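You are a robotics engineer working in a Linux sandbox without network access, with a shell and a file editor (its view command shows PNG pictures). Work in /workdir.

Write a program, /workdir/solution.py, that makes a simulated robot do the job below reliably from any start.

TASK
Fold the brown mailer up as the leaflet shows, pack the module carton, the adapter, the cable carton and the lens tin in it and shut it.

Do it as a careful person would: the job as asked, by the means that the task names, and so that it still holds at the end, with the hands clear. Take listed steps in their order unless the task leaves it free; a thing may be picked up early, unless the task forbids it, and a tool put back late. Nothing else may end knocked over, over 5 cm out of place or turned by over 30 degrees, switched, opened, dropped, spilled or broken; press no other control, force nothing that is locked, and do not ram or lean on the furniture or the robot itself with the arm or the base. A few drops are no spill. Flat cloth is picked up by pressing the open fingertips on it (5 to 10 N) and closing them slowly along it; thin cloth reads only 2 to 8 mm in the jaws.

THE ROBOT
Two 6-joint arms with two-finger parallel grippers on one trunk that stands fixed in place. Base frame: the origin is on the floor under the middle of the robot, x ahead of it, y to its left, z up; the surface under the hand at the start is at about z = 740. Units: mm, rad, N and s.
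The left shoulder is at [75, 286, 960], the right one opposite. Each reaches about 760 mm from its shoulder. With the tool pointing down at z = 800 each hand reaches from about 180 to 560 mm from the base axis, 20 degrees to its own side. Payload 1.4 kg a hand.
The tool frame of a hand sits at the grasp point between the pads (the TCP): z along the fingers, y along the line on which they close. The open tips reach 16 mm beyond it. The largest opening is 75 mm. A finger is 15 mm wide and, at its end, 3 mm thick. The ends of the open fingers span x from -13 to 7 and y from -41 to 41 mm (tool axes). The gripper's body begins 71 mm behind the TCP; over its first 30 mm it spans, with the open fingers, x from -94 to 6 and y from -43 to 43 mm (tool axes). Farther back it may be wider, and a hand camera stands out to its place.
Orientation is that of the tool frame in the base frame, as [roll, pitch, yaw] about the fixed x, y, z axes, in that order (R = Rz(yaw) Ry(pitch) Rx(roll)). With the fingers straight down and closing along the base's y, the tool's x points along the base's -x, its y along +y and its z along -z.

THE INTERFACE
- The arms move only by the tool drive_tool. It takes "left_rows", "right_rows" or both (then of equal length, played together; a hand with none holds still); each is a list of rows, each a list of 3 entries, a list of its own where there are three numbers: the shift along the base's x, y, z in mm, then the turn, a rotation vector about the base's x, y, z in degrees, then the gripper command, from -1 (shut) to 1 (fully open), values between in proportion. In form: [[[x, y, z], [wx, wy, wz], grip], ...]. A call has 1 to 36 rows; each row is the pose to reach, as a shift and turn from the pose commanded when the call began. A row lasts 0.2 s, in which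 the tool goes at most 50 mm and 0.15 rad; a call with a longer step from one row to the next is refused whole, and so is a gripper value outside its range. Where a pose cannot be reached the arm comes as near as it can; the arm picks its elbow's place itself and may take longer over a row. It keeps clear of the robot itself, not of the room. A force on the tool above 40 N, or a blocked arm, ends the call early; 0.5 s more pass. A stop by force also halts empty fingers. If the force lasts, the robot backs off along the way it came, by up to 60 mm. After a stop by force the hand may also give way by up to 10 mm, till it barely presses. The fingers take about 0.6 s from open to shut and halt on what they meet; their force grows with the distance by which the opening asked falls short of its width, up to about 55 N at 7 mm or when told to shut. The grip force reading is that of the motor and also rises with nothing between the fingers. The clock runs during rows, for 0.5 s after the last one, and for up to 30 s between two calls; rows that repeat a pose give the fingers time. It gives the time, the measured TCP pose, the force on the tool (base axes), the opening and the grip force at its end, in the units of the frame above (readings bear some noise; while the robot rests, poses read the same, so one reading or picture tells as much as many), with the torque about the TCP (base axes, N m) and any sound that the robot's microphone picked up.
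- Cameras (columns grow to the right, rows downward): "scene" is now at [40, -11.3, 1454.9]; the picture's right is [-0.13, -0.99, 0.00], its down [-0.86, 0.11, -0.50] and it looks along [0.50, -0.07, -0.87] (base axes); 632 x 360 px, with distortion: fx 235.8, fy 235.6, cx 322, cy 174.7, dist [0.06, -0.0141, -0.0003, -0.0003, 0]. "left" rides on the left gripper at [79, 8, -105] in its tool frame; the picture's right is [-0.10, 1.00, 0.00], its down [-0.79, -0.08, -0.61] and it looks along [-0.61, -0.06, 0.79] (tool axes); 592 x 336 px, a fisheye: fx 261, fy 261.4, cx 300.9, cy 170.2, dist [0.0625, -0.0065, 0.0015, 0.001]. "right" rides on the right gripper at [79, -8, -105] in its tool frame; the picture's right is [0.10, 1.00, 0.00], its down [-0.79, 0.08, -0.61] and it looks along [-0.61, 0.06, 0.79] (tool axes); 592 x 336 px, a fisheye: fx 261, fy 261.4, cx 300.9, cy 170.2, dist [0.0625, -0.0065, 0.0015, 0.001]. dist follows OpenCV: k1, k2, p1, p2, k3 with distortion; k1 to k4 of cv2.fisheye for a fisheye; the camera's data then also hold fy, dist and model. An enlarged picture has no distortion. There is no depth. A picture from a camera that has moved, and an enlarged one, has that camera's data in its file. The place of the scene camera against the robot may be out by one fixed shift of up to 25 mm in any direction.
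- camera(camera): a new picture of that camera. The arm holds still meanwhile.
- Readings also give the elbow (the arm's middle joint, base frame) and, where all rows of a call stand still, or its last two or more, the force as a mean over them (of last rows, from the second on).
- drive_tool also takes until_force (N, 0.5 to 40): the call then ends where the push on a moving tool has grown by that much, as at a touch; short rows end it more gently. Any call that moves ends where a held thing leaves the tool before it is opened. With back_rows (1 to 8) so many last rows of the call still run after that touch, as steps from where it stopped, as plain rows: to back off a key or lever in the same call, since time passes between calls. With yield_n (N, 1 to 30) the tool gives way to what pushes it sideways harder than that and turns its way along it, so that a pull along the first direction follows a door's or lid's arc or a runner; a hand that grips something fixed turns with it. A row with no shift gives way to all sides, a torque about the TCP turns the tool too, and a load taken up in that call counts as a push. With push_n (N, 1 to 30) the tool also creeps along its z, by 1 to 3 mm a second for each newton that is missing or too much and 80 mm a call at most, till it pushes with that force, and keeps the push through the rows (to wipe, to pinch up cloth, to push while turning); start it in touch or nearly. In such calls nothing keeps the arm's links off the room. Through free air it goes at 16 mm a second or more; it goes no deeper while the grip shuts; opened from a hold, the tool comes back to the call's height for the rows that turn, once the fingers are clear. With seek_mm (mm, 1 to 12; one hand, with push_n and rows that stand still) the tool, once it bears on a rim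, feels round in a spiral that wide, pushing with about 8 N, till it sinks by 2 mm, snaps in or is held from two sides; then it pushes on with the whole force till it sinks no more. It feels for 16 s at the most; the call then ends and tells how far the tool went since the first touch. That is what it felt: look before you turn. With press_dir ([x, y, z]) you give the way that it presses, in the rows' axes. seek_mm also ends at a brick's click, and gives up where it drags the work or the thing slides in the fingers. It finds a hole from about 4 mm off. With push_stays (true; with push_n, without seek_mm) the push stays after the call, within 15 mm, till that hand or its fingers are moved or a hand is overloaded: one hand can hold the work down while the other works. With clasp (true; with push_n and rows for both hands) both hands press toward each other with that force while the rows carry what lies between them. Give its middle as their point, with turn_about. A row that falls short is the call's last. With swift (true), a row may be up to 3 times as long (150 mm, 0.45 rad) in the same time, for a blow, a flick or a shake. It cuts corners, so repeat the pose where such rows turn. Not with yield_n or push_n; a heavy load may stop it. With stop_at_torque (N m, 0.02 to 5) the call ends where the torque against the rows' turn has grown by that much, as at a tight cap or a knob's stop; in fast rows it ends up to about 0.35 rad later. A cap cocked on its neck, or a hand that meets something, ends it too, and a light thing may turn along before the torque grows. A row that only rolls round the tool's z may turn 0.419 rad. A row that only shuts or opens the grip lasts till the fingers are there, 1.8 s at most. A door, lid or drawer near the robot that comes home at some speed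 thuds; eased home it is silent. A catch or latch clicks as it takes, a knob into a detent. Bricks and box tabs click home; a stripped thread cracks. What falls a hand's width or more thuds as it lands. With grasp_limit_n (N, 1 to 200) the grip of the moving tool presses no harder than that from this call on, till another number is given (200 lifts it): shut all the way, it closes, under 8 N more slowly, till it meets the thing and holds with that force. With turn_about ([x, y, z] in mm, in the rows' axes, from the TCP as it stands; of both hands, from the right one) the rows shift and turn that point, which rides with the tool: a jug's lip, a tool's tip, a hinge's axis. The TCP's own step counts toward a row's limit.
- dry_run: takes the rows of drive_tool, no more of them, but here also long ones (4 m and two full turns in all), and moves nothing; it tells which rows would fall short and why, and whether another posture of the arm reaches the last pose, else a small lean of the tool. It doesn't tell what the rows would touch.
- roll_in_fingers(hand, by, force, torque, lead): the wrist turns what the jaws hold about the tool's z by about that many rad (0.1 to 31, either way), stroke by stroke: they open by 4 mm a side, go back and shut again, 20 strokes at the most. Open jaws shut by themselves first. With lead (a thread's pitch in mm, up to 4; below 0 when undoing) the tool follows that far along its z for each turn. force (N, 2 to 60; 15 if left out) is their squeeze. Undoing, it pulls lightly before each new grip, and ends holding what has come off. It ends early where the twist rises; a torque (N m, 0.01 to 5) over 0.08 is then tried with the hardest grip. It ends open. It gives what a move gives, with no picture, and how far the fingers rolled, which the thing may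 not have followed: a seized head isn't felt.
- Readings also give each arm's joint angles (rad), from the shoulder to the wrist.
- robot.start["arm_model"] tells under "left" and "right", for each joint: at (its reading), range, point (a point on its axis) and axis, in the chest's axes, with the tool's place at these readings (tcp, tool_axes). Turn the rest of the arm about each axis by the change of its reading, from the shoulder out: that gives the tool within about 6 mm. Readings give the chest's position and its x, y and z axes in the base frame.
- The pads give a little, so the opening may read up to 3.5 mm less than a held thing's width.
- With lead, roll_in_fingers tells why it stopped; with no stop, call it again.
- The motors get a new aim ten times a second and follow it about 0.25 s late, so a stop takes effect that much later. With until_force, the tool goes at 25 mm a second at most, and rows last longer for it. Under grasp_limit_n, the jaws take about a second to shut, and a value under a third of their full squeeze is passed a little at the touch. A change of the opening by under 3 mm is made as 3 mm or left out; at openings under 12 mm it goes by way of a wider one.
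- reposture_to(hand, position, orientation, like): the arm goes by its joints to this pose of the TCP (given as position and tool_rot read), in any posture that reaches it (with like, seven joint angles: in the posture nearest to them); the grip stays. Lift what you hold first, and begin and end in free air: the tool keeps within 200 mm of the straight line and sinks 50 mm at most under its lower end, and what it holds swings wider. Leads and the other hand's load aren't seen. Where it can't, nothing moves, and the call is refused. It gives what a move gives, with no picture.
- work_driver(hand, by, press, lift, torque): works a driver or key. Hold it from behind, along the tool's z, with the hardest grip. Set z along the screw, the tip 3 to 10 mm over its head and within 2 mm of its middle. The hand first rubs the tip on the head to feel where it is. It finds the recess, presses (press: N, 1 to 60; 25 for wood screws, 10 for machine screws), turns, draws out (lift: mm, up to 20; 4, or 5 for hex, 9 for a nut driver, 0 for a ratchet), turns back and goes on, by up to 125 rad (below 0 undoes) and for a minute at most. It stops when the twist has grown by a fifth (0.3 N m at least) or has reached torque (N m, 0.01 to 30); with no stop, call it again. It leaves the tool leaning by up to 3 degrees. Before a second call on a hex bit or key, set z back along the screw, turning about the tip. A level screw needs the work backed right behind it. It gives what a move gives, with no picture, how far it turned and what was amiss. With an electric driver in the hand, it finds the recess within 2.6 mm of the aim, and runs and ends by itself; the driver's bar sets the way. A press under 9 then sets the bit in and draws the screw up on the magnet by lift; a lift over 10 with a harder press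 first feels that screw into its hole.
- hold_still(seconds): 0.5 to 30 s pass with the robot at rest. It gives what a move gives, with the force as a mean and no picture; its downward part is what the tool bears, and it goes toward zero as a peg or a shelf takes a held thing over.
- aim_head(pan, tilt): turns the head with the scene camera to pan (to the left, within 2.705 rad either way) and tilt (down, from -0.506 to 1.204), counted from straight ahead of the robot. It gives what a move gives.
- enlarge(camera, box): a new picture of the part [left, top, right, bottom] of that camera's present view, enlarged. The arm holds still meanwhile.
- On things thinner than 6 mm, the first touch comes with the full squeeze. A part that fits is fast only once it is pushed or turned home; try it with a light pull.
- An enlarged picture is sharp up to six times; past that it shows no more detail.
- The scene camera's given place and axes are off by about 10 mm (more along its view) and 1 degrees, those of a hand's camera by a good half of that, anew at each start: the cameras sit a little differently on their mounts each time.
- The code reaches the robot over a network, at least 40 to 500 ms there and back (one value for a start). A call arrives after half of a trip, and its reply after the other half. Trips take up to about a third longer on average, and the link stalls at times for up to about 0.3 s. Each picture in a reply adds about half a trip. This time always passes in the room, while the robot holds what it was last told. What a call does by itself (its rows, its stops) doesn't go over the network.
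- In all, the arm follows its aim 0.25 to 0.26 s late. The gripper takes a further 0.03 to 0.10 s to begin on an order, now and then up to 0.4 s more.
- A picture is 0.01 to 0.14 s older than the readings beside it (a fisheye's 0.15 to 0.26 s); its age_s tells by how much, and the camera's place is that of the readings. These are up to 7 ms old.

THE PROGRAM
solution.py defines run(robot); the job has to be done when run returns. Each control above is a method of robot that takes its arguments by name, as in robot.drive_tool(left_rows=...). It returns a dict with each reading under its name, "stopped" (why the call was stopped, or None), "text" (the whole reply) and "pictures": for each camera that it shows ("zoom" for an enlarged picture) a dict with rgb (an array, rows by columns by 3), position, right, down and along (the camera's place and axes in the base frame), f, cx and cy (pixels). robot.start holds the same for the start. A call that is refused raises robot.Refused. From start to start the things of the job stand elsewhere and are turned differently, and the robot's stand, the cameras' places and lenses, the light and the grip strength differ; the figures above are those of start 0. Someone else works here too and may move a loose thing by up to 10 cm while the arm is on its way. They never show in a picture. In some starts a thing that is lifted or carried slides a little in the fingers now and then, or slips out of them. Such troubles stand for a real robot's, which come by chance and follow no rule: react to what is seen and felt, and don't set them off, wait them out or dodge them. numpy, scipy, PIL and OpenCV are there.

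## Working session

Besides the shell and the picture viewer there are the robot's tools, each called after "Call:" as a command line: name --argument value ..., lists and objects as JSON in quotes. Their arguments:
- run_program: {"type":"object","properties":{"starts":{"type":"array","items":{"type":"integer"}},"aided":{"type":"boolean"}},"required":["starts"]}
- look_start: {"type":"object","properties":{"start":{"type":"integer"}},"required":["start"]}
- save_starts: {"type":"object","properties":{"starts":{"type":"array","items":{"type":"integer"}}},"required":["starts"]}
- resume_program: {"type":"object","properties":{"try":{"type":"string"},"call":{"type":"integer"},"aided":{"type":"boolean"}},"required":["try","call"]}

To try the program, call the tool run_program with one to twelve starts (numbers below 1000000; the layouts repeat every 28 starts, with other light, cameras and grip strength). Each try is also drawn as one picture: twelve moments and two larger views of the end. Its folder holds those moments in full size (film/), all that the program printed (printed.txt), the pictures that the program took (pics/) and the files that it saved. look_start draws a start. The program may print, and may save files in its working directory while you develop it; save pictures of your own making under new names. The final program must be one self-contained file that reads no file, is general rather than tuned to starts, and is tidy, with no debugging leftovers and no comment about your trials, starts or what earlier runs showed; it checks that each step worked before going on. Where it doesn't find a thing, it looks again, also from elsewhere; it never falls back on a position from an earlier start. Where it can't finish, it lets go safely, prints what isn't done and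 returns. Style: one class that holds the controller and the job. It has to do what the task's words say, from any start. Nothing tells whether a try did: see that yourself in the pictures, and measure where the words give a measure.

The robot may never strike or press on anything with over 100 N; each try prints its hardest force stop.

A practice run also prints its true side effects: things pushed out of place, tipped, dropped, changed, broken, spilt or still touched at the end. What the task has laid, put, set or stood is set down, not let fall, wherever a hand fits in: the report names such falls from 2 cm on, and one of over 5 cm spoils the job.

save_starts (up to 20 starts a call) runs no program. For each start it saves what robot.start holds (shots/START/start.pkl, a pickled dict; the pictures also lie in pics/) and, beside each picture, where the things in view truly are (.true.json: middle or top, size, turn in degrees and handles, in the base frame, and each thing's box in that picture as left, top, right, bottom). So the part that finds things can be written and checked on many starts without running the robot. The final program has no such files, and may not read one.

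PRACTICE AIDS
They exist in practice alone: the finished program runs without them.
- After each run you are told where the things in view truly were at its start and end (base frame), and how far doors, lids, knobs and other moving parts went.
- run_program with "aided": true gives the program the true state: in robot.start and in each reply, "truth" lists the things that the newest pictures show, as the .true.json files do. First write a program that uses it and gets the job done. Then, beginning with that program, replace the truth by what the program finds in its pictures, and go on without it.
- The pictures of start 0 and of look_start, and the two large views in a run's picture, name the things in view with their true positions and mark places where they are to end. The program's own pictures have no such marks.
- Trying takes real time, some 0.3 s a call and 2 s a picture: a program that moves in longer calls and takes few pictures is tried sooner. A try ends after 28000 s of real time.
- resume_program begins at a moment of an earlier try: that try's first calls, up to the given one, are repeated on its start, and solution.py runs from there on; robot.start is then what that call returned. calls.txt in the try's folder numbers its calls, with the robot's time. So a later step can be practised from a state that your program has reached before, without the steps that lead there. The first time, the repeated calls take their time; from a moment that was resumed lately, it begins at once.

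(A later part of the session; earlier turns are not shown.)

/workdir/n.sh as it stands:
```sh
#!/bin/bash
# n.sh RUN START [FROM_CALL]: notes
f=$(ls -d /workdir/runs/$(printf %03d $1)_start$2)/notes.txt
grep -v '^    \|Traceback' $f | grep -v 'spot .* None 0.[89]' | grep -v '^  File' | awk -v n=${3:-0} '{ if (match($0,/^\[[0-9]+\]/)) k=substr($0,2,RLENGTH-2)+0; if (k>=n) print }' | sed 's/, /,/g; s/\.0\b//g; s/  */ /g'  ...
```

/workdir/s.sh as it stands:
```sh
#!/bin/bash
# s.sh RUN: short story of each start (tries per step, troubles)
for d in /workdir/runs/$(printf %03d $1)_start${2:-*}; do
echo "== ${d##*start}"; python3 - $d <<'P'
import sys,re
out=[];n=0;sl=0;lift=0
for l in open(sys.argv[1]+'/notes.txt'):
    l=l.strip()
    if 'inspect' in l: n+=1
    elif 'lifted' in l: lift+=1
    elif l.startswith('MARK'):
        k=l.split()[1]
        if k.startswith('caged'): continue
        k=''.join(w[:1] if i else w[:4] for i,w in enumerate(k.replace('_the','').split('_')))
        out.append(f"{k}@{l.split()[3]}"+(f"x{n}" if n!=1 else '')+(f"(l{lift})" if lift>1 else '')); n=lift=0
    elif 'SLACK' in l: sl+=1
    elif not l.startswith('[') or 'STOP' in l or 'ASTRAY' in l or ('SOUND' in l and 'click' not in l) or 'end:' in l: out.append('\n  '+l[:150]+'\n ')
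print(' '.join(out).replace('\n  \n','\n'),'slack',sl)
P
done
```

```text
truly, at the start (base frame, mm): brown mailer middle [412.0, -28.0, 741.0], turned -84.0 degrees; module carton middle [461.0, 290.0, 752.0], turned 171.0 degrees; brown mailer inside top [416.0, -28.0, 743.0], turned -84.0 degrees; adapter middle [561.0, 253.0, 749.0], turned -27.0 degrees; cable carton middle [342.0, -373.0, 748.0], turned -92.0 degrees; lens tin middle [613.0, -226.0, 750.0], turned 114.0 degrees; power lead middle [405.0, 407.0, 742.0]; power lead middle [405.0, 502.0, 742.0]; brown mailer right front ear middle [342.0, -157.0, 741.0], turned to -0.0 degrees (shut 90.0, open 0.0); brown mailer front wall middle [327.0, -38.0, 741.0], turned to 0.0 degrees (shut 90.0, open 0.0); brown mailer right outer wall middle [426.0, -155.0, 741.0], turned to -0.0 degrees (shut 90.0, open 0.0); brown mailer right wall top middle [430.0, -187.0, 741.0], turned to 0.0 degrees (shut 90.0, open 0.0); brown mailer right inner wall middle [433.0, -219.0, 741.0], turned to 0.0 degrees (shut 90.0, open 0.0); power plug middle [519.0, 432.0, 746.0], turned -90.0 degrees; power plug middle [519.0, 479.0, 746.0], turned -90.0 degrees; brown mailer right back ear middle [509.0, -138.0, 741.0], turned to 0.0 degrees (shut 90.0, open 0.0)
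truly, at the end (base frame, mm): brown mailer middle [412.0, -28.0, 741.0], turned -84.0 degrees; module carton middle [461.0, 290.0, 752.0], turned 171.0 degrees; brown mailer inside top [416.0, -28.0, 743.0], turned -84.0 degrees; adapter middle [561.0, 253.0, 749.0], turned -27.0 degrees; cable carton middle [342.0, -373.0, 748.0], turned -92.0 degrees; lens tin middle [613.0, -226.0, 750.0], turned 114.0 degrees; power lead middle [405.0, 407.0, 742.0]; power lead middle [405.0, 502.0, 742.0]; brown mailer right inner wall middle [433.0, -219.0, 741.0], turned to 0.0 degrees (shut 90.0, open 0.0); brown mailer right front ear middle [342.0, -157.0, 741.0], turned to -0.0 degrees (shut 90.0, open 0.0); brown mailer right wall top middle [430.0, -187.0, 741.0], turned to 0.0 degrees (shut 90.0, open 0.0); power plug middle [519.0, 384.0, 746.0], turned -90.0 degrees; power plug middle [519.0, 432.0, 746.0], turned -90.0 degrees; brown mailer right outer wall middle [426.0, -155.0, 741.0], turned to -0.0 degrees (shut 90.0, open 0.0); brown mailer left inner wall middle [391.0, 162.0, 741.0], turned to 0.0 degrees (shut 90.0, open 0.0); power plug middle [519.0, 479.0, 746.0], turned -90.0 degrees
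truly, parts that move: brown mailer right front ear turns from 90 (shut) to 0 (open) degrees: -0 at the start, -0 to -0 on the way, -0 at the end; brown mailer front wall turns from 90 (shut) to 0 (open) degrees: 0 at the start, 0 to 0 on the way, 0 at the end; brown mailer right outer wall turns from 90 (shut) to 0 (open) degrees: -0 at the start, -0 to -0 on the way, -0 at the end; brown mailer right wall top turns from 90 (shut) to 0 (open) degrees: 0 at the start, 0 to 0 on the way, 0 at the end; brown mailer right inner wall turns from 90 (shut) to 0 (open) degrees: 0 at the start, 0 to 0 on the way, 0 at the end; brown mailer right back ear turns from 90 (shut) to 0 (open) degrees: 0 at the start, 0 to 0 on the way, 0 at the end; brown mailer left inner wall turns from 90 (shut) to 0 (open) degrees: 0 at the start, 0 to 0 on the way, 0 at the end; brown mailer left wall top turns from 90 (shut) to 0 (open) degrees: 0 at the start, 0 to 0 on the way, 0 at the end
real time 65 cpu 5

start 107: the program ran to its end; ended at 1171 s after 513 calls; force stops 0; side effects: none; picture: runs/090_start107/film.png
truly, at the start (base frame, mm): brown mailer middle [446.0, -72.0, 741.0], turned -66.0 degrees; module carton middle [473.0, 197.0, 752.0], turned -71.0 degrees; brown mailer inside top [450.0, -70.0, 743.0], turned -66.0 degrees; adapter middle [607.0, 213.0, 749.0], turned 46.0 degrees; cable carton middle [671.0, -278.0, 748.0], turned -119.0 degrees; lens tin middle [413.0, -322.0, 750.0], turned 152.0 degrees; power lead middle [405.0, 452.0, 742.0]; power lead middle [405.0, 357.0, 742.0]; power plug middle [519.0, 477.0, 746.0], turned -90.0 degrees; power plug middle [519.0, 525.0, 746.0], turned -90.0 degrees; power plug middle [519.0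, 428.0, 746.0], turned -90.0 degrees; brown mailer front wall middle [368.0, -106.0, 741.0], turned to 0.0 degrees (shut 90.0, open 0.0); power plug middle [519.0, 382.0, 746.0], turned -90.0 degrees; brown mailer right front ear middle [417.0, -216.0, 741.0], turned to -0.0 degrees (shut 90.0, open 0.0); power plug middle [519.0, 333.0, 746.0], turned -90.0 degrees; brown mailer left front ear middle [321.0, 4.0, 741.0], turned to -0.0 degrees (shut 90.0, open 0.0)
truly, at the end (base frame, mm): brown mailer middle [368.0, -25.0, 741.0], turned -87.0 degrees; adapter middle [351.0, 3.0, 752.0], turned -177.0 degrees; lens tin middle [357.0, -64.0, 753.0], turned 158.0 degrees; power lead middle [405.0, 357.0, 742.0]; power lead middle [405.0, 452.0, 742.0]; brown mailer right wall top middle [373.0, -120.0, 800.0], turned to 85.5 degrees (shut 90.0, open 0.0); power plug middle [519.0, 382.0, 746.0], turned -90.0 degrees; power plug middle [519.0, 428.0, 746.0], turned -90.0 degrees; power plug middle [519.0, 333.0, 746.0], turned -90.0 degrees; power plug middle [519.0, 477.0, 746.0], turned -90.0 degrees; brown mailer right outer wall middle [373.0, -123.0, 771.0], turned to 89.5 degrees (shut 90.0, open 0.0); brown mailer right inner wall middle [373.0, -116.0, 772.0], turned to 93.7 degrees (shut 90.0, open 0.0); power plug middle [519.0, 525.0, 746.0], turned -90.0 degrees; brown mailer right lid wing middle [373.0, -108.0, 776.0], turned to 99.9 degrees (shut 90.0, open 0.0); brown mailer left wall top middle [363.0, 70.0, 799.0], turned to 94.1 degrees (shut 90.0, open 0.0); brown mailer left outer wall middle [363.0, 74.0, 771.0], turned to 89.6 degrees (shut 90.0, open 0.0)
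truly, parts that move: brown mailer front wall turns from 90 (shut) to 0 (open) degrees: 0 at the start, -0.2 to 141.3 on the way, 89.5 at the end; brown mailer right front ear turns from 90 (shut) to 0 (open) degrees: -0 at the start, -13.5 to 147.5 on the way, 89.5 at the end; brown mailer left front ear turns from 90 (shut) to 0 (open) degrees: -0 at the start, -13.5 to 149.1 on the way, 89.5 at the end; brown mailer right inner wall turns from 90 (shut) to 0 (open) degrees: 0 at the start, -4.2 to 96.9 on the way, 93.7 at the end; brown mailer right wall top turns from 90 (shut) to 0 (open) degrees: 0 at the start, 0 to 99 on the way, 85.5 at the end; brown mailer left inner wall turns from 90 (shut) to 0 (open) degrees: 0 at the start, -0.5 to 102.6 on the way, 86.3 at the end; brown mailer left wall top turns from 90 (shut) to 0 (open) degrees: 0 at the start, 0 to 119.8 on the way, 94.1 at the end; brown mailer right outer wall turns from 90 (shut) to 0 (open) degrees: -0 at the start, -0 to 90.4 on the way, 89.5 at the end
real time 874 cpu 68

start 108: the program ran to its end; ended at 1197 s after 543 calls; force stops 0; side effects: none; picture: runs/090_start108/film.png
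truly, at the start (base frame, mm): brown mailer middle [391.0, 20.0, 741.0], turned -35.0 degrees; module carton middle [301.0, 265.0, 752.0], turned 90.0 degrees; brown mailer inside top [393.0, 23.0, 743.0], turned -35.0 degrees; adapter middle [377.0, 453.0, 749.0], turned -159.0 degrees; cable carton middle [497.0, -197.0, 748.0], turned -33.0 degrees; lens tin middle [316.0, -177.0, 750.0], turned 172.0 degrees; brown mailer front wall middle [342.0, -50.0, 741.0], turned to 0.0 degrees (shut 90.0, open 0.0); brown mailer left front ear middle [244.0, 19.0, 741.0], turned to -0.0 degrees (shut 90.0, open 0.0); brown mailer left back ear middle [340.0, 158.0, 741.0], turned to 0.0 degrees (shut 90.0, open 0.0); brown mailer left outer wall middle [286.0, 93.0, 741.0], turned to -0.0 degrees (shut 90.0, open 0.0); brown mailer left lid wing middle [399.0, 222.0, 741.0], turned to 0.0 degrees (shut 90.0, open 0.0); brown mailer left wall top middle [259.0, 111.0, 741.0], turned to 0.0 degrees (shut 90.0, open 0.0); brown mailer left inner wall middle [233.0, 129.0, 741.0], turned to 0.0 degrees (shut 90.0, open 0.0); brown mailer right front ear middle [441.0, -117.0, 741.0], turned to -0.0 degrees (shut 90.0, open 0.0); brown mailer back wall middle [440.0, 91.0, 741.0], turned to -0.0 degrees (shut 90.0, open 0.0); brown mailer lid middle [487.0, 159.0, 741.0], turned to -0.0 degrees (shut 90.0, open 0.0)
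truly, at the end (base frame, mm): adapter middle [384.0, 53.0, 752.0], turned 178.0 degrees; power lead middle [355.0, 557.0, 742.0]; power plug middle [469.0, 533.0, 746.0], turned -90.0 degrees; power lead middle [355.0, 652.0, 742.0]; power plug middle [469.0, 582.0, 746.0], turned -90.0 degrees; brown mailer left wall top middle [404.0, 117.0, 799.0], turned to 91.0 degrees (shut 90.0, open 0.0); brown mailer left outer wall middle [404.0, 121.0, 771.0], turned to 89.6 degrees (shut 90.0, open 0.0); brown mailer left inner wall middle [404.0, 114.0, 771.0], turned to 89.3 degrees (shut 90.0, open 0.0); power plug middle [469.0, 628.0, 746.0], turned -90.0 degrees; brown mailer right wall top middle [401.0, -73.0, 800.0], turned to 83.9 degrees (shut 90.0, open 0.0); brown mailer left lid wing middle [405.0, 106.0, 776.0], turned to 99.5 degrees (shut 90.0, open 0.0); brown mailer right outer wall middle [401.0, -76.0, 771.0], turned to 89.5 degrees (shut 90.0, open 0.0); brown mailer right inner wall middle [401.0, -69.0, 772.0], turned to 95.3 degrees (shut 90.0, open 0.0); brown mailer right lid wing middle [402.0, -61.0, 776.0], turned to 99.6 degrees (shut 90.0, open 0.0); power plug middle [469.0, 677.0, 746.0], turned -90.0 degrees; brown mailer front wall middle [346.0, 23.0, 770.0], turned to 89.5 degrees (shut 90.0, open 0.0)
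truly, parts that move: brown mailer front wall turns from 90 (shut) to 0 (open) degrees: 0 at the start, 0 to 143.1 on the way, 89.5 at the end; brown mailer left front ear turns from 90 (shut) to 0 (open) degrees: -0 at the start, -18.8 to 149.6 on the way, 89.5 at the end; brown mailer left back ear turns from 90 (shut) to 0 (open) degrees: 0 at the start, -27.2 to 156.7 on the way, 89.5 at the end; brown mailer left outer wall turns from 90 (shut) to 0 (open) degrees: -0 at the start, -0 to 90.5 on the way, 89.6 at the end; brown mailer left lid wing turns from 90 (shut) to 0 (open) degrees: 0 at the start, 0 to 172 on the way, 99.5 at the end; brown mailer left wall top turns from 90 (shut) to 0 (open) degrees: 0 at the start, 0 to 113.5 on the way, 91 at the end; brown mailer left inner wall turns from 90 (shut) to 0 (open) degrees: 0 at the start, -1.6 to 110.3 on the way, 89.3 at the end; brown mailer right front ear turns from 90 (shut) to 0 (open) degrees: -0 at the start, -18.8 to 146 on the way, 89.5 at the end
real time 923 cpu 74

start 109: the program ran to its end; ended at 997 s after 496 calls; force stops 0; side effects: none; picture: runs/090_start109/film.png
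truly, at the start (base frame, mm): brown mailer middle [441.0, 19.0, 741.0], turned -76.0 degrees; module carton middle [426.0, 339.0, 752.0], turned 44.0 degrees; brown mailer inside top [445.0, 19.0, 743.0], turned -76.0 degrees; adapter middle [510.0, 243.0, 749.0], turned -102.0 degrees; cable carton middle [413.0, -360.0, 748.0], turned -101.0 degrees; lens tin middle [503.0, -301.0, 750.0], turned -3.0 degrees; brown mailer right front ear middle [388.0, -118.0, 741.0], turned to -0.0 degrees (shut 90.0, open 0.0); brown mailer left front ear middle [331.0, 115.0, 741.0], turned to -0.0 degrees (shut 90.0, open 0.0); brown mailer right wall top middle [479.0, -137.0, 741.0], turned to 0.0 degrees (shut 90.0, open 0.0); brown mailer right inner wall middle [487.0, -168.0, 741.0], turned to 0.0 degrees (shut 90.0, open 0.0); brown mailer right outer wall middle [472.0, -105.0, 741.0], turned to -0.0 degrees (shut 90.0, open 0.0); brown mailer left wall top middle [403.0, 174.0, 741.0], turned to 0.0 degrees (shut 90.0, open 0.0); brown mailer left outer wall middle [411.0, 142.0, 741.0], turned to -0.0 degrees (shut 90.0, open 0.0); brown mailer left inner wall middle [395.0, 205.0, 741.0], turned to 0.0 degrees (shut 90.0, open 0.0); brown mailer front wall middle [358.0, -2.0, 741.0], turned to 0.0 degrees (shut 90.0, open 0.0); brown mailer right back ear middle [552.0, -78.0, 741.0], turned to 0.0 degrees (shut 90.0, open 0.0)
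truly, at the end (base frame, mm): adapter middle [347.0, 18.0, 752.0], turned 3.0 degrees; cable carton middle [395.0, -46.0, 751.0], turned 2.0 degrees; lens tin middle [357.0, -51.0, 753.0], turned 4.0 degrees; power lead middle [405.0, 457.0, 742.0]; power lead middle [405.0, 552.0, 742.0]; power plug middle [519.0, 433.0, 746.0], turned -90.0 degrees; brown mailer right wall top middle [373.0, -107.0, 800.0], turned to 83.8 degrees (shut 90.0, open 0.0); power plug middle [519.0, 482.0, 746.0], turned -90.0 degrees; brown mailer right outer wall middle [373.0, -110.0, 771.0], turned to 89.5 degrees (shut 90.0, open 0.0); power plug middle [519.0, 528.0, 746.0], turned -90.0 degrees; brown mailer right inner wall middle [373.0, -103.0, 772.0], turned to 95.5 degrees (shut 90.0, open 0.0); brown mailer left wall top middle [362.0, 83.0, 799.0], turned to 92.8 degrees (shut 90.0, open 0.0); brown mailer right lid wing middle [373.0, -95.0, 776.0], turned to 99.4 degrees (shut 90.0, open 0.0); brown mailer left outer wall middle [362.0, 87.0, 771.0], turned to 89.5 degrees (shut 90.0, open 0.0); power plug middle [519.0, 577.0, 746.0], turned -90.0 degrees; brown mailer left inner wall middle [362.0, 79.0, 771.0], turned to 86.5 degrees (shut 90.0, open 0.0)
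truly, parts that move: brown mailer right front ear turns from 90 (shut) to 0 (open) degrees: -0 at the start, -13.2 to 145.9 on the way, 89.5 at the end; brown mailer left front ear turns from 90 (shut) to 0 (open) degrees: -0 at the start, -13.2 to 147.7 on the way, 89.5 at the end; brown mailer right wall top turns from 90 (shut) to 0 (open) degrees: 0 at the start, 0 to 113 on the way, 83.8 at the end; brown mailer right inner wall turns from 90 (shut) to 0 (open) degrees: 0 at the start, -2 to 100.1 on the way, 95.5 at the end; brown mailer right outer wall turns from 90 (shut) to 0 (open) degrees: -0 at the start, -0 to 90.4 on the way, 89.5 at the end; brown mailer left wall top turns from 90 (shut) to 0 (open) degrees: 0 at the start, 0 to 111.6 on the way, 92.8 at the end; brown mailer left outer wall turns from 90 (shut) to 0 (open) degrees: -0 at the start, -0 to 90.5 on the way, 89.5 at the end; brown mailer left inner wall turns from 90 (shut) to 0 (open) degrees: 0 at the start, -0.8 to 99.3 on the way, 86.5 at the end
real time 839 cpu 67

start 110: the program ran to its end; ended at 1027 s after 514 calls; force stops 0; side effects: none; picture: runs/090_start110/film.png
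truly, at the start (base frame, mm): brown mailer middle [449.0, 66.0, 741.0], turned -94.0 degrees; module carton middle [530.0, 408.0, 752.0], turned -109.0 degrees; brown mailer inside top [453.0, 66.0, 743.0], turned -94.0 degrees; adapter middle [663.0, 355.0, 749.0], turned 122.0 degrees; cable carton middle [625.0, -183.0, 748.0], turned -25.0 degrees; lens tin middle [552.0, -140.0, 750.0], turned -57.0 degrees; brown mailer left front ear middle [375.0, 192.0, 741.0], turned to -0.0 degrees (shut 90.0, open 0.0); brown mailer left outer wall middle [459.0, 193.0, 741.0], turned to -0.0 degrees (shut 90.0, open 0.0); brown mailer left wall top middle [462.0, 225.0, 741.0], turned to 0.0 degrees (shut 90.0, open 0.0); brown mailer front wall middle [364.0, 72.0, 741.0], turned to 0.0 degrees (shut 90.0, open 0.0); brown mailer left inner wall middle [464.0, 257.0, 741.0], turned to 0.0 degrees (shut 90.0, open 0.0); brown mailer left back ear middle [542.0, 179.0, 741.0], turned to 0.0 degrees (shut 90.0, open 0.0); brown mailer back wall middle [535.0, 59.0, 741.0], turned to -0.0 degrees (shut 90.0, open 0.0); brown mailer right front ear middle [356.0, -47.0, 741.0], turned to -0.0 degrees (shut 90.0, open 0.0); brown mailer right outer wall middle [440.0, -61.0, 741.0], turned to -0.0 degrees (shut 90.0, open 0.0); brown mailer left lid wing middle [627.0, 161.0, 741.0], turned to 0.0 degrees (shut 90.0, open 0.0)
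truly, at the end (base frame, mm): brown mailer middle [417.0, -3.0, 741.0], turned -87.0 degrees; adapter middle [393.0, 26.0, 752.0], turned -177.0 degrees; lens tin middle [407.0, -43.0, 753.0], turned -69.0 degrees; power lead middle [455.0, 507.0, 742.0]; power lead middle [455.0, 602.0, 742.0]; brown mailer right wall top middle [422.0, -98.0, 800.0], turned to 80.7 degrees (shut 90.0, open 0.0); brown mailer left wall top middle [412.0, 92.0, 800.0], turned to 88.8 degrees (shut 90.0, open 0.0); brown mailer right outer wall middle [422.0, -101.0, 771.0], turned to 89.6 degrees (shut 90.0, open 0.0); power plug middle [569.0, 483.0, 746.0], turned -90.0 degrees; brown mailer left outer wall middle [412.0, 95.0, 771.0], turned to 89.5 degrees (shut 90.0, open 0.0); brown mailer right inner wall middle [422.0, -94.0, 772.0], turned to 98.5 degrees (shut 90.0, open 0.0); brown mailer left inner wall middle [412.0, 88.0, 771.0], turned to 90.5 degrees (shut 90.0, open 0.0); brown mailer right lid wing middle [422.0, -86.0, 776.0], turned to 99.4 degrees (shut 90.0, open 0.0); brown mailer left lid wing middle [413.0, 81.0, 776.0], turned to 99.2 degrees (shut 90.0, open 0.0); power plug middle [569.0, 532.0, 746.0], turned -90.0 degrees; power plug middle [569.0, 578.0, 746.0], turned -90.0 degrees
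truly, parts that move: brown mailer left front ear turns from 90 (shut) to 0 (open) degrees: -0 at the start, -13.5 to 148 on the way, 89.5 at the end; brown mailer left outer wall turns from 90 (shut) to 0 (open) degrees: -0 at the start, -0 to 90.5 on the way, 89.5 at the end; brown mailer left wall top turns from 90 (shut) to 0 (open) degrees: 0 at the start, 0 to 120.2 on the way, 88.8 at the end; brown mailer front wall turns from 90 (shut) to 0 (open) degrees: 0 at the start, -0.1 to 141.3 on the way, 89.2 at the end; brown mailer left inner wall turns from 90 (shut) to 0 (open) degrees: 0 at the start, -1 to 108 on the way, 90.5 at the end; brown mailer left back ear turns from 90 (shut) to 0 (open) degrees: 0 at the start, -28.5 to 154.3 on the way, 89.5 at the end; brown mailer back wall turns from 90 (shut) to 0 (open) degrees: -0 at the start, -0 to 148.4 on the way, 91.2 at the end; brown mailer right front ear turns from 90 (shut) to 0 (open) degrees: -0 at the start, -13.5 to 148.3 on the way, 89.5 at the end
real time 808 cpu 69

start 123: the program ran to its end; ended at 983 s after 482 calls; force stops 0; side effects: none; picture: runs/090_start123/film.png
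truly, at the start (base frame, mm): brown mailer middle [473.0, -18.0, 741.0], turned -66.0 degrees; module carton middle [517.0, 203.0, 752.0], turned 148.0 degrees; brown mailer inside top [477.0, -16.0, 743.0], turned -66.0 degrees; adapter middle [624.0, 375.0, 749.0], turned -36.0 degrees; cable carton middle [542.0, -405.0, 748.0], turned -18.0 degrees; lens tin middle [715.0, -155.0, 750.0], turned -31.0 degrees; brown mailer right front ear middle [445.0, -161.0, 741.0], turned to -0.0 degrees (shut 90.0, open 0.0); brown mailer front wall middle [395.0, -53.0, 741.0], turned to 0.0 degrees (shut 90.0, open 0.0); brown mailer right outer wall middle [525.0, -134.0, 741.0], turned to -0.0 degrees (shut 90.0, open 0.0); brown mailer right wall top middle [538.0, -163.0, 741.0], turned to 0.0 degrees (shut 90.0, open 0.0); brown mailer right inner wall middle [551.0, -192.0, 741.0], turned to 0.0 degrees (shut 90.0, open 0.0); brown mailer left inner wall middle [394.0, 157.0, 741.0], turned to 0.0 degrees (shut 90.0, open 0.0); brown mailer left front ear middle [347.0, 57.0, 741.0], turned to -0.0 degrees (shut 90.0, open 0.0); brown mailer left wall top middle [408.0, 128.0, 741.0], turned to 0.0 degrees (shut 90.0, open 0.0); brown mailer left outer wall middle [421.0, 99.0, 741.0], turned to -0.0 degrees (shut 90.0, open 0.0); brown mailer right back ear middle [599.0, -92.0, 741.0], turned to 0.0 degrees (shut 90.0, open 0.0)
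truly, at the end (base frame, mm): brown mailer middle [425.0, 4.0, 741.0], turned -90.0 degrees; adapter middle [404.0, 34.0, 752.0], turned 0.0 degrees; lens tin middle [412.0, -36.0, 753.0], turned -37.0 degrees; power lead middle [455.0, 457.0, 742.0]; power lead middle [455.0, 552.0, 742.0]; brown mailer right wall top middle [425.0, -92.0, 800.0], turned to 83.2 degrees (shut 90.0, open 0.0); brown mailer left wall top middle [424.0, 99.0, 799.0], turned to 93.8 degrees (shut 90.0, open 0.0); power plug middle [569.0, 433.0, 746.0], turned -90.0 degrees; brown mailer right outer wall middle [425.0, -95.0, 771.0], turned to 89.6 degrees (shut 90.0, open 0.0); power plug middle [569.0, 482.0, 746.0], turned -90.0 degrees; brown mailer left outer wall middle [424.0, 102.0, 771.0], turned to 89.6 degrees (shut 90.0, open 0.0); brown mailer right inner wall middle [425.0, -88.0, 772.0], turned to 96.1 degrees (shut 90.0, open 0.0); brown mailer right lid wing middle [426.0, -80.0, 776.0], turned to 99.4 degrees (shut 90.0, open 0.0); brown mailer left inner wall middle [424.0, 96.0, 771.0], turned to 86.6 degrees (shut 90.0, open 0.0); brown mailer left lid wing middle [425.0, 87.0, 776.0], turned to 99.4 degrees (shut 90.0, open 0.0); power plug middle [569.0, 528.0, 746.0], turned -90.0 degrees
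truly, parts that move: brown mailer right front ear turns from 90 (shut) to 0 (open) degrees: -0 at the start, -12.1 to 147.6 on the way, 89.5 at the end; brown mailer front wall turns from 90 (shut) to 0 (open) degrees: 0 at the start, 0 to 140.6 on the way, 89.5 at the end; brown mailer right outer wall turns from 90 (shut) to 0 (open) degrees: -0 at the start, -0 to 90.4 on the way, 89.6 at the end; brown mailer right wall top turns from 90 (shut) to 0 (open) degrees: 0 at the start, -0.1 to 99.2 on the way, 83.2 at the end; brown mailer right inner wall turns from 90 (shut) to 0 (open) degrees: 0 at the start, -1.4 to 99.9 on the way, 96.1 at the end; brown mailer left inner wall turns from 90 (shut) to 0 (open) degrees: 0 at the start, -1.8 to 99.6 on the way, 86.6 at the end; brown mailer left front ear turns from 90 (shut) to 0 (open) degrees: -0 at the start, -12.1 to 147.5 on the way, 89.5 at the end; brown mailer left wall top turns from 90 (shut) to 0 (open) degrees: 0 at the start, 0 to 114.8 on the way, 93.8 at the end
real time 778 cpu 70
```

```bash
cd /workdir; ./s.sh 90 | cut -c1-420; ./n.sh 90 106; grep -c SWAY runs/090_*/notes.txt | tr '\n' ' '
```

```text
== 100
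read@155x3 raisfw@188 raisbw@205 foldre@221 foldle@237 rolllw@289(l2) rollrw@330 packmc@356 packa@374 packcc@392 packlt@410 foldlw@424 foldrw@441 shutl@488x2 
  The mailer is folded, packed and shut.
  [490] end: lO=90 lT=89 rI=95 rO=90 rT=84 rW=99
  slack 0
== 101
read@158x4 raisfw@191 raisbw@207 foldre@224 foldle@240 rolllw@284 
  rolling the right wall: the card slips off the right hand
  rollrw@345x2(l4) packmc@371 packa@389 packcc@408 packlt@426 foldlw@440 foldrw@456 shutl@499x2 
  The mailer is folded, packed and shut.
  [501] end: lI=88 lO=90 lT=92 rI=97 rO=90 rT=83 rW=99
  slack 0
== 102
read@133x4 raisfw@166 raisbw@179 foldre@195 foldle@211 rolllw@259 rollrw@303(l2) packmc@329 packa@351 packcc@370 packlt@387 foldlw@401 foldrw@417 shutl@463x2 
  The mailer is folded, packed and shut.
  [465] end: lI=88 lO=90 lT=92 lW=99 rI=96 rO=90 rT=83 rW=100
  slack 0
== 103
read@155x5 raisfw@188 raisbw@201 foldre@217 foldle@233 rolllw@286(l2) rollrw@332(l2) packmc@356 packa@378 packcc@419x2 packlt@437 foldlw@451 foldrw@467 shutl@515x2 
  The mailer is folded, packed and shut.
  [517] end: lI=89 lO=90 lT=91 rI=97 rO=90 rT=82 rW=99 box[426,-6,741] -90 t0
  slack 0
== 104
read@179x7 raisfw@215(l2) raisbw@228 foldre@244 foldle@260 rolllw@311(l2) rollrw@357(l2) packmc@382 
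  packing the adapter: the adapter is no longer where it was
  packa@433x2 packcc@451 packlt@468 foldlw@482 foldrw@498 shutl@545x2 
  The mailer is folded, packed and shut.
  [547] end: lO=90 lT=94 rI=96 rO=90 rT=84 rW=99 box[394,-16,741] -88 t0
  slack 0
== 105
read@146x3 
  raising the front wall: the right hand has missed the card
  raisfw@197x2(l2) raisbw@210 foldre@226 foldle@242 rolllw@296(l2) rollrw@342(l2) 
  packing the module carton: the module carton is no longer where it was
  packmc@405x3 packa@423 packcc@442 packlt@461 foldlw@475 foldrw@490 shutl@545x2 
  The mailer is folded, packed and shut.
  [547] end: lI=91 lO=90 lT=89 lW=99 rI=96 rO=90 rT=83 rW=99
  slack 0
== 106

  Given up: the hands' cameras do not see the flat mailer. Not done: looking at the flat mailer; bringing it into place; folding the tray; packing the t
  [47] end:  box[412,-28,741] -84 t0
  slack 0
== 107
read@133 raisfw@166 raisbw@179 foldre@195 foldle@211 rolllw@261 rollrw@302 packmc@331 packa@372x2 packcc@411x2 packlt@429 foldlw@444 foldrw@461 shutl@511x2 
  The mailer is folded, packed and shut.
  [513] end: lO=90 lT=94 rI=94 rO=90 rT=86 rW=100 box[368,-25,741] -87 t0
  slack 0
== 108
read@195x6 raisfw@232(l2) raisbw@249 foldre@265 foldle@281 rolllw@334(l2) rollrw@383(l3) packmc@407 packa@425 packcc@443 packlt@464 foldlw@478 foldrw@494 shutl@541x2 
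  The mailer is folded, packed and shut.
  [543] end: F=90 lI=89 lO=90 lT=91 lW=100 rI=95 rO=90 rT=84 rW=100
  slack 0
== 109
read@160x3 raisfw@193 raisbw@206 foldre@222 foldle@238 rolllw@290(l2) rollrw@335(l2) packmc@362 packa@380 packcc@397 packlt@415 foldlw@430 foldrw@446 shutl@494x2 
  The mailer is folded, packed and shut.
  [496] end: lI=86 lO=90 lT=93 rI=96 rO=90 rT=84 rW=99
  slack 0
== 110
read@175x4 raisfw@208 raisbw@225 foldre@241 foldle@257 rolllw@301 rollrw@339 packmc@364 packa@404x2 packcc@424 packlt@441 foldlw@455 foldrw@471 shutl@512x2 
  The mailer is folded, packed and shut.
  [514] end: lI=90 lO=90 lT=89 lW=99 rI=98 rO=90 rT=81 rW=99
  slack 0
== 123
read@131x2 raisfw@164 raisbw@180 foldre@196 foldle@212 rolllw@260 rollrw@301 packmc@327 packa@366x2 packcc@385 packlt@402 foldlw@416 foldrw@432 shutl@480x2 
  The mailer is folded, packed and shut.
  [482] end: lI=87 lO=90 lT=94 lW=99 rI=96 rO=90 rT=83 rW=99
  slack 0
[16] SWAY [0.11,-1.36,-0.52]
[18] SWAY [0.11,-1.36,-0.52]
[20] SWAY [0.01,-1.36,-0.52]
[24] SWAY [-0.14,-1.22,-0.5]
[26] SWAY [-0.14,-1.22,-0.5]
[28] SWAY [-0.14,-1.22,-0.5]
[32] SWAY [-0.79,-0.79,-0.44]
[43] blank change [0,-0.05,-0.04] -0
Given up: the hands' cameras do not see the flat mailer. Not done: looking at the flat mailer; bringing it into place; folding the tray; packing the things; shutting the 
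[47] end: box[412,-28,741] -84 t0
runs/090_start100/notes.txt:10 runs/090_start101/notes.txt:5 runs/090_start102/notes.txt:6 runs/090_start103/notes.txt:5 runs/090_start104/notes.txt:10 runs/090_start105/notes.txt:3 runs/090_start106/notes.txt:7 runs/090_start107/notes.txt:18 runs/090_start108/notes.txt:7 runs/090_start109/notes.txt:18 runs/090_start110/notes.txt:19 runs/090_start123/notes.txt:2 
```

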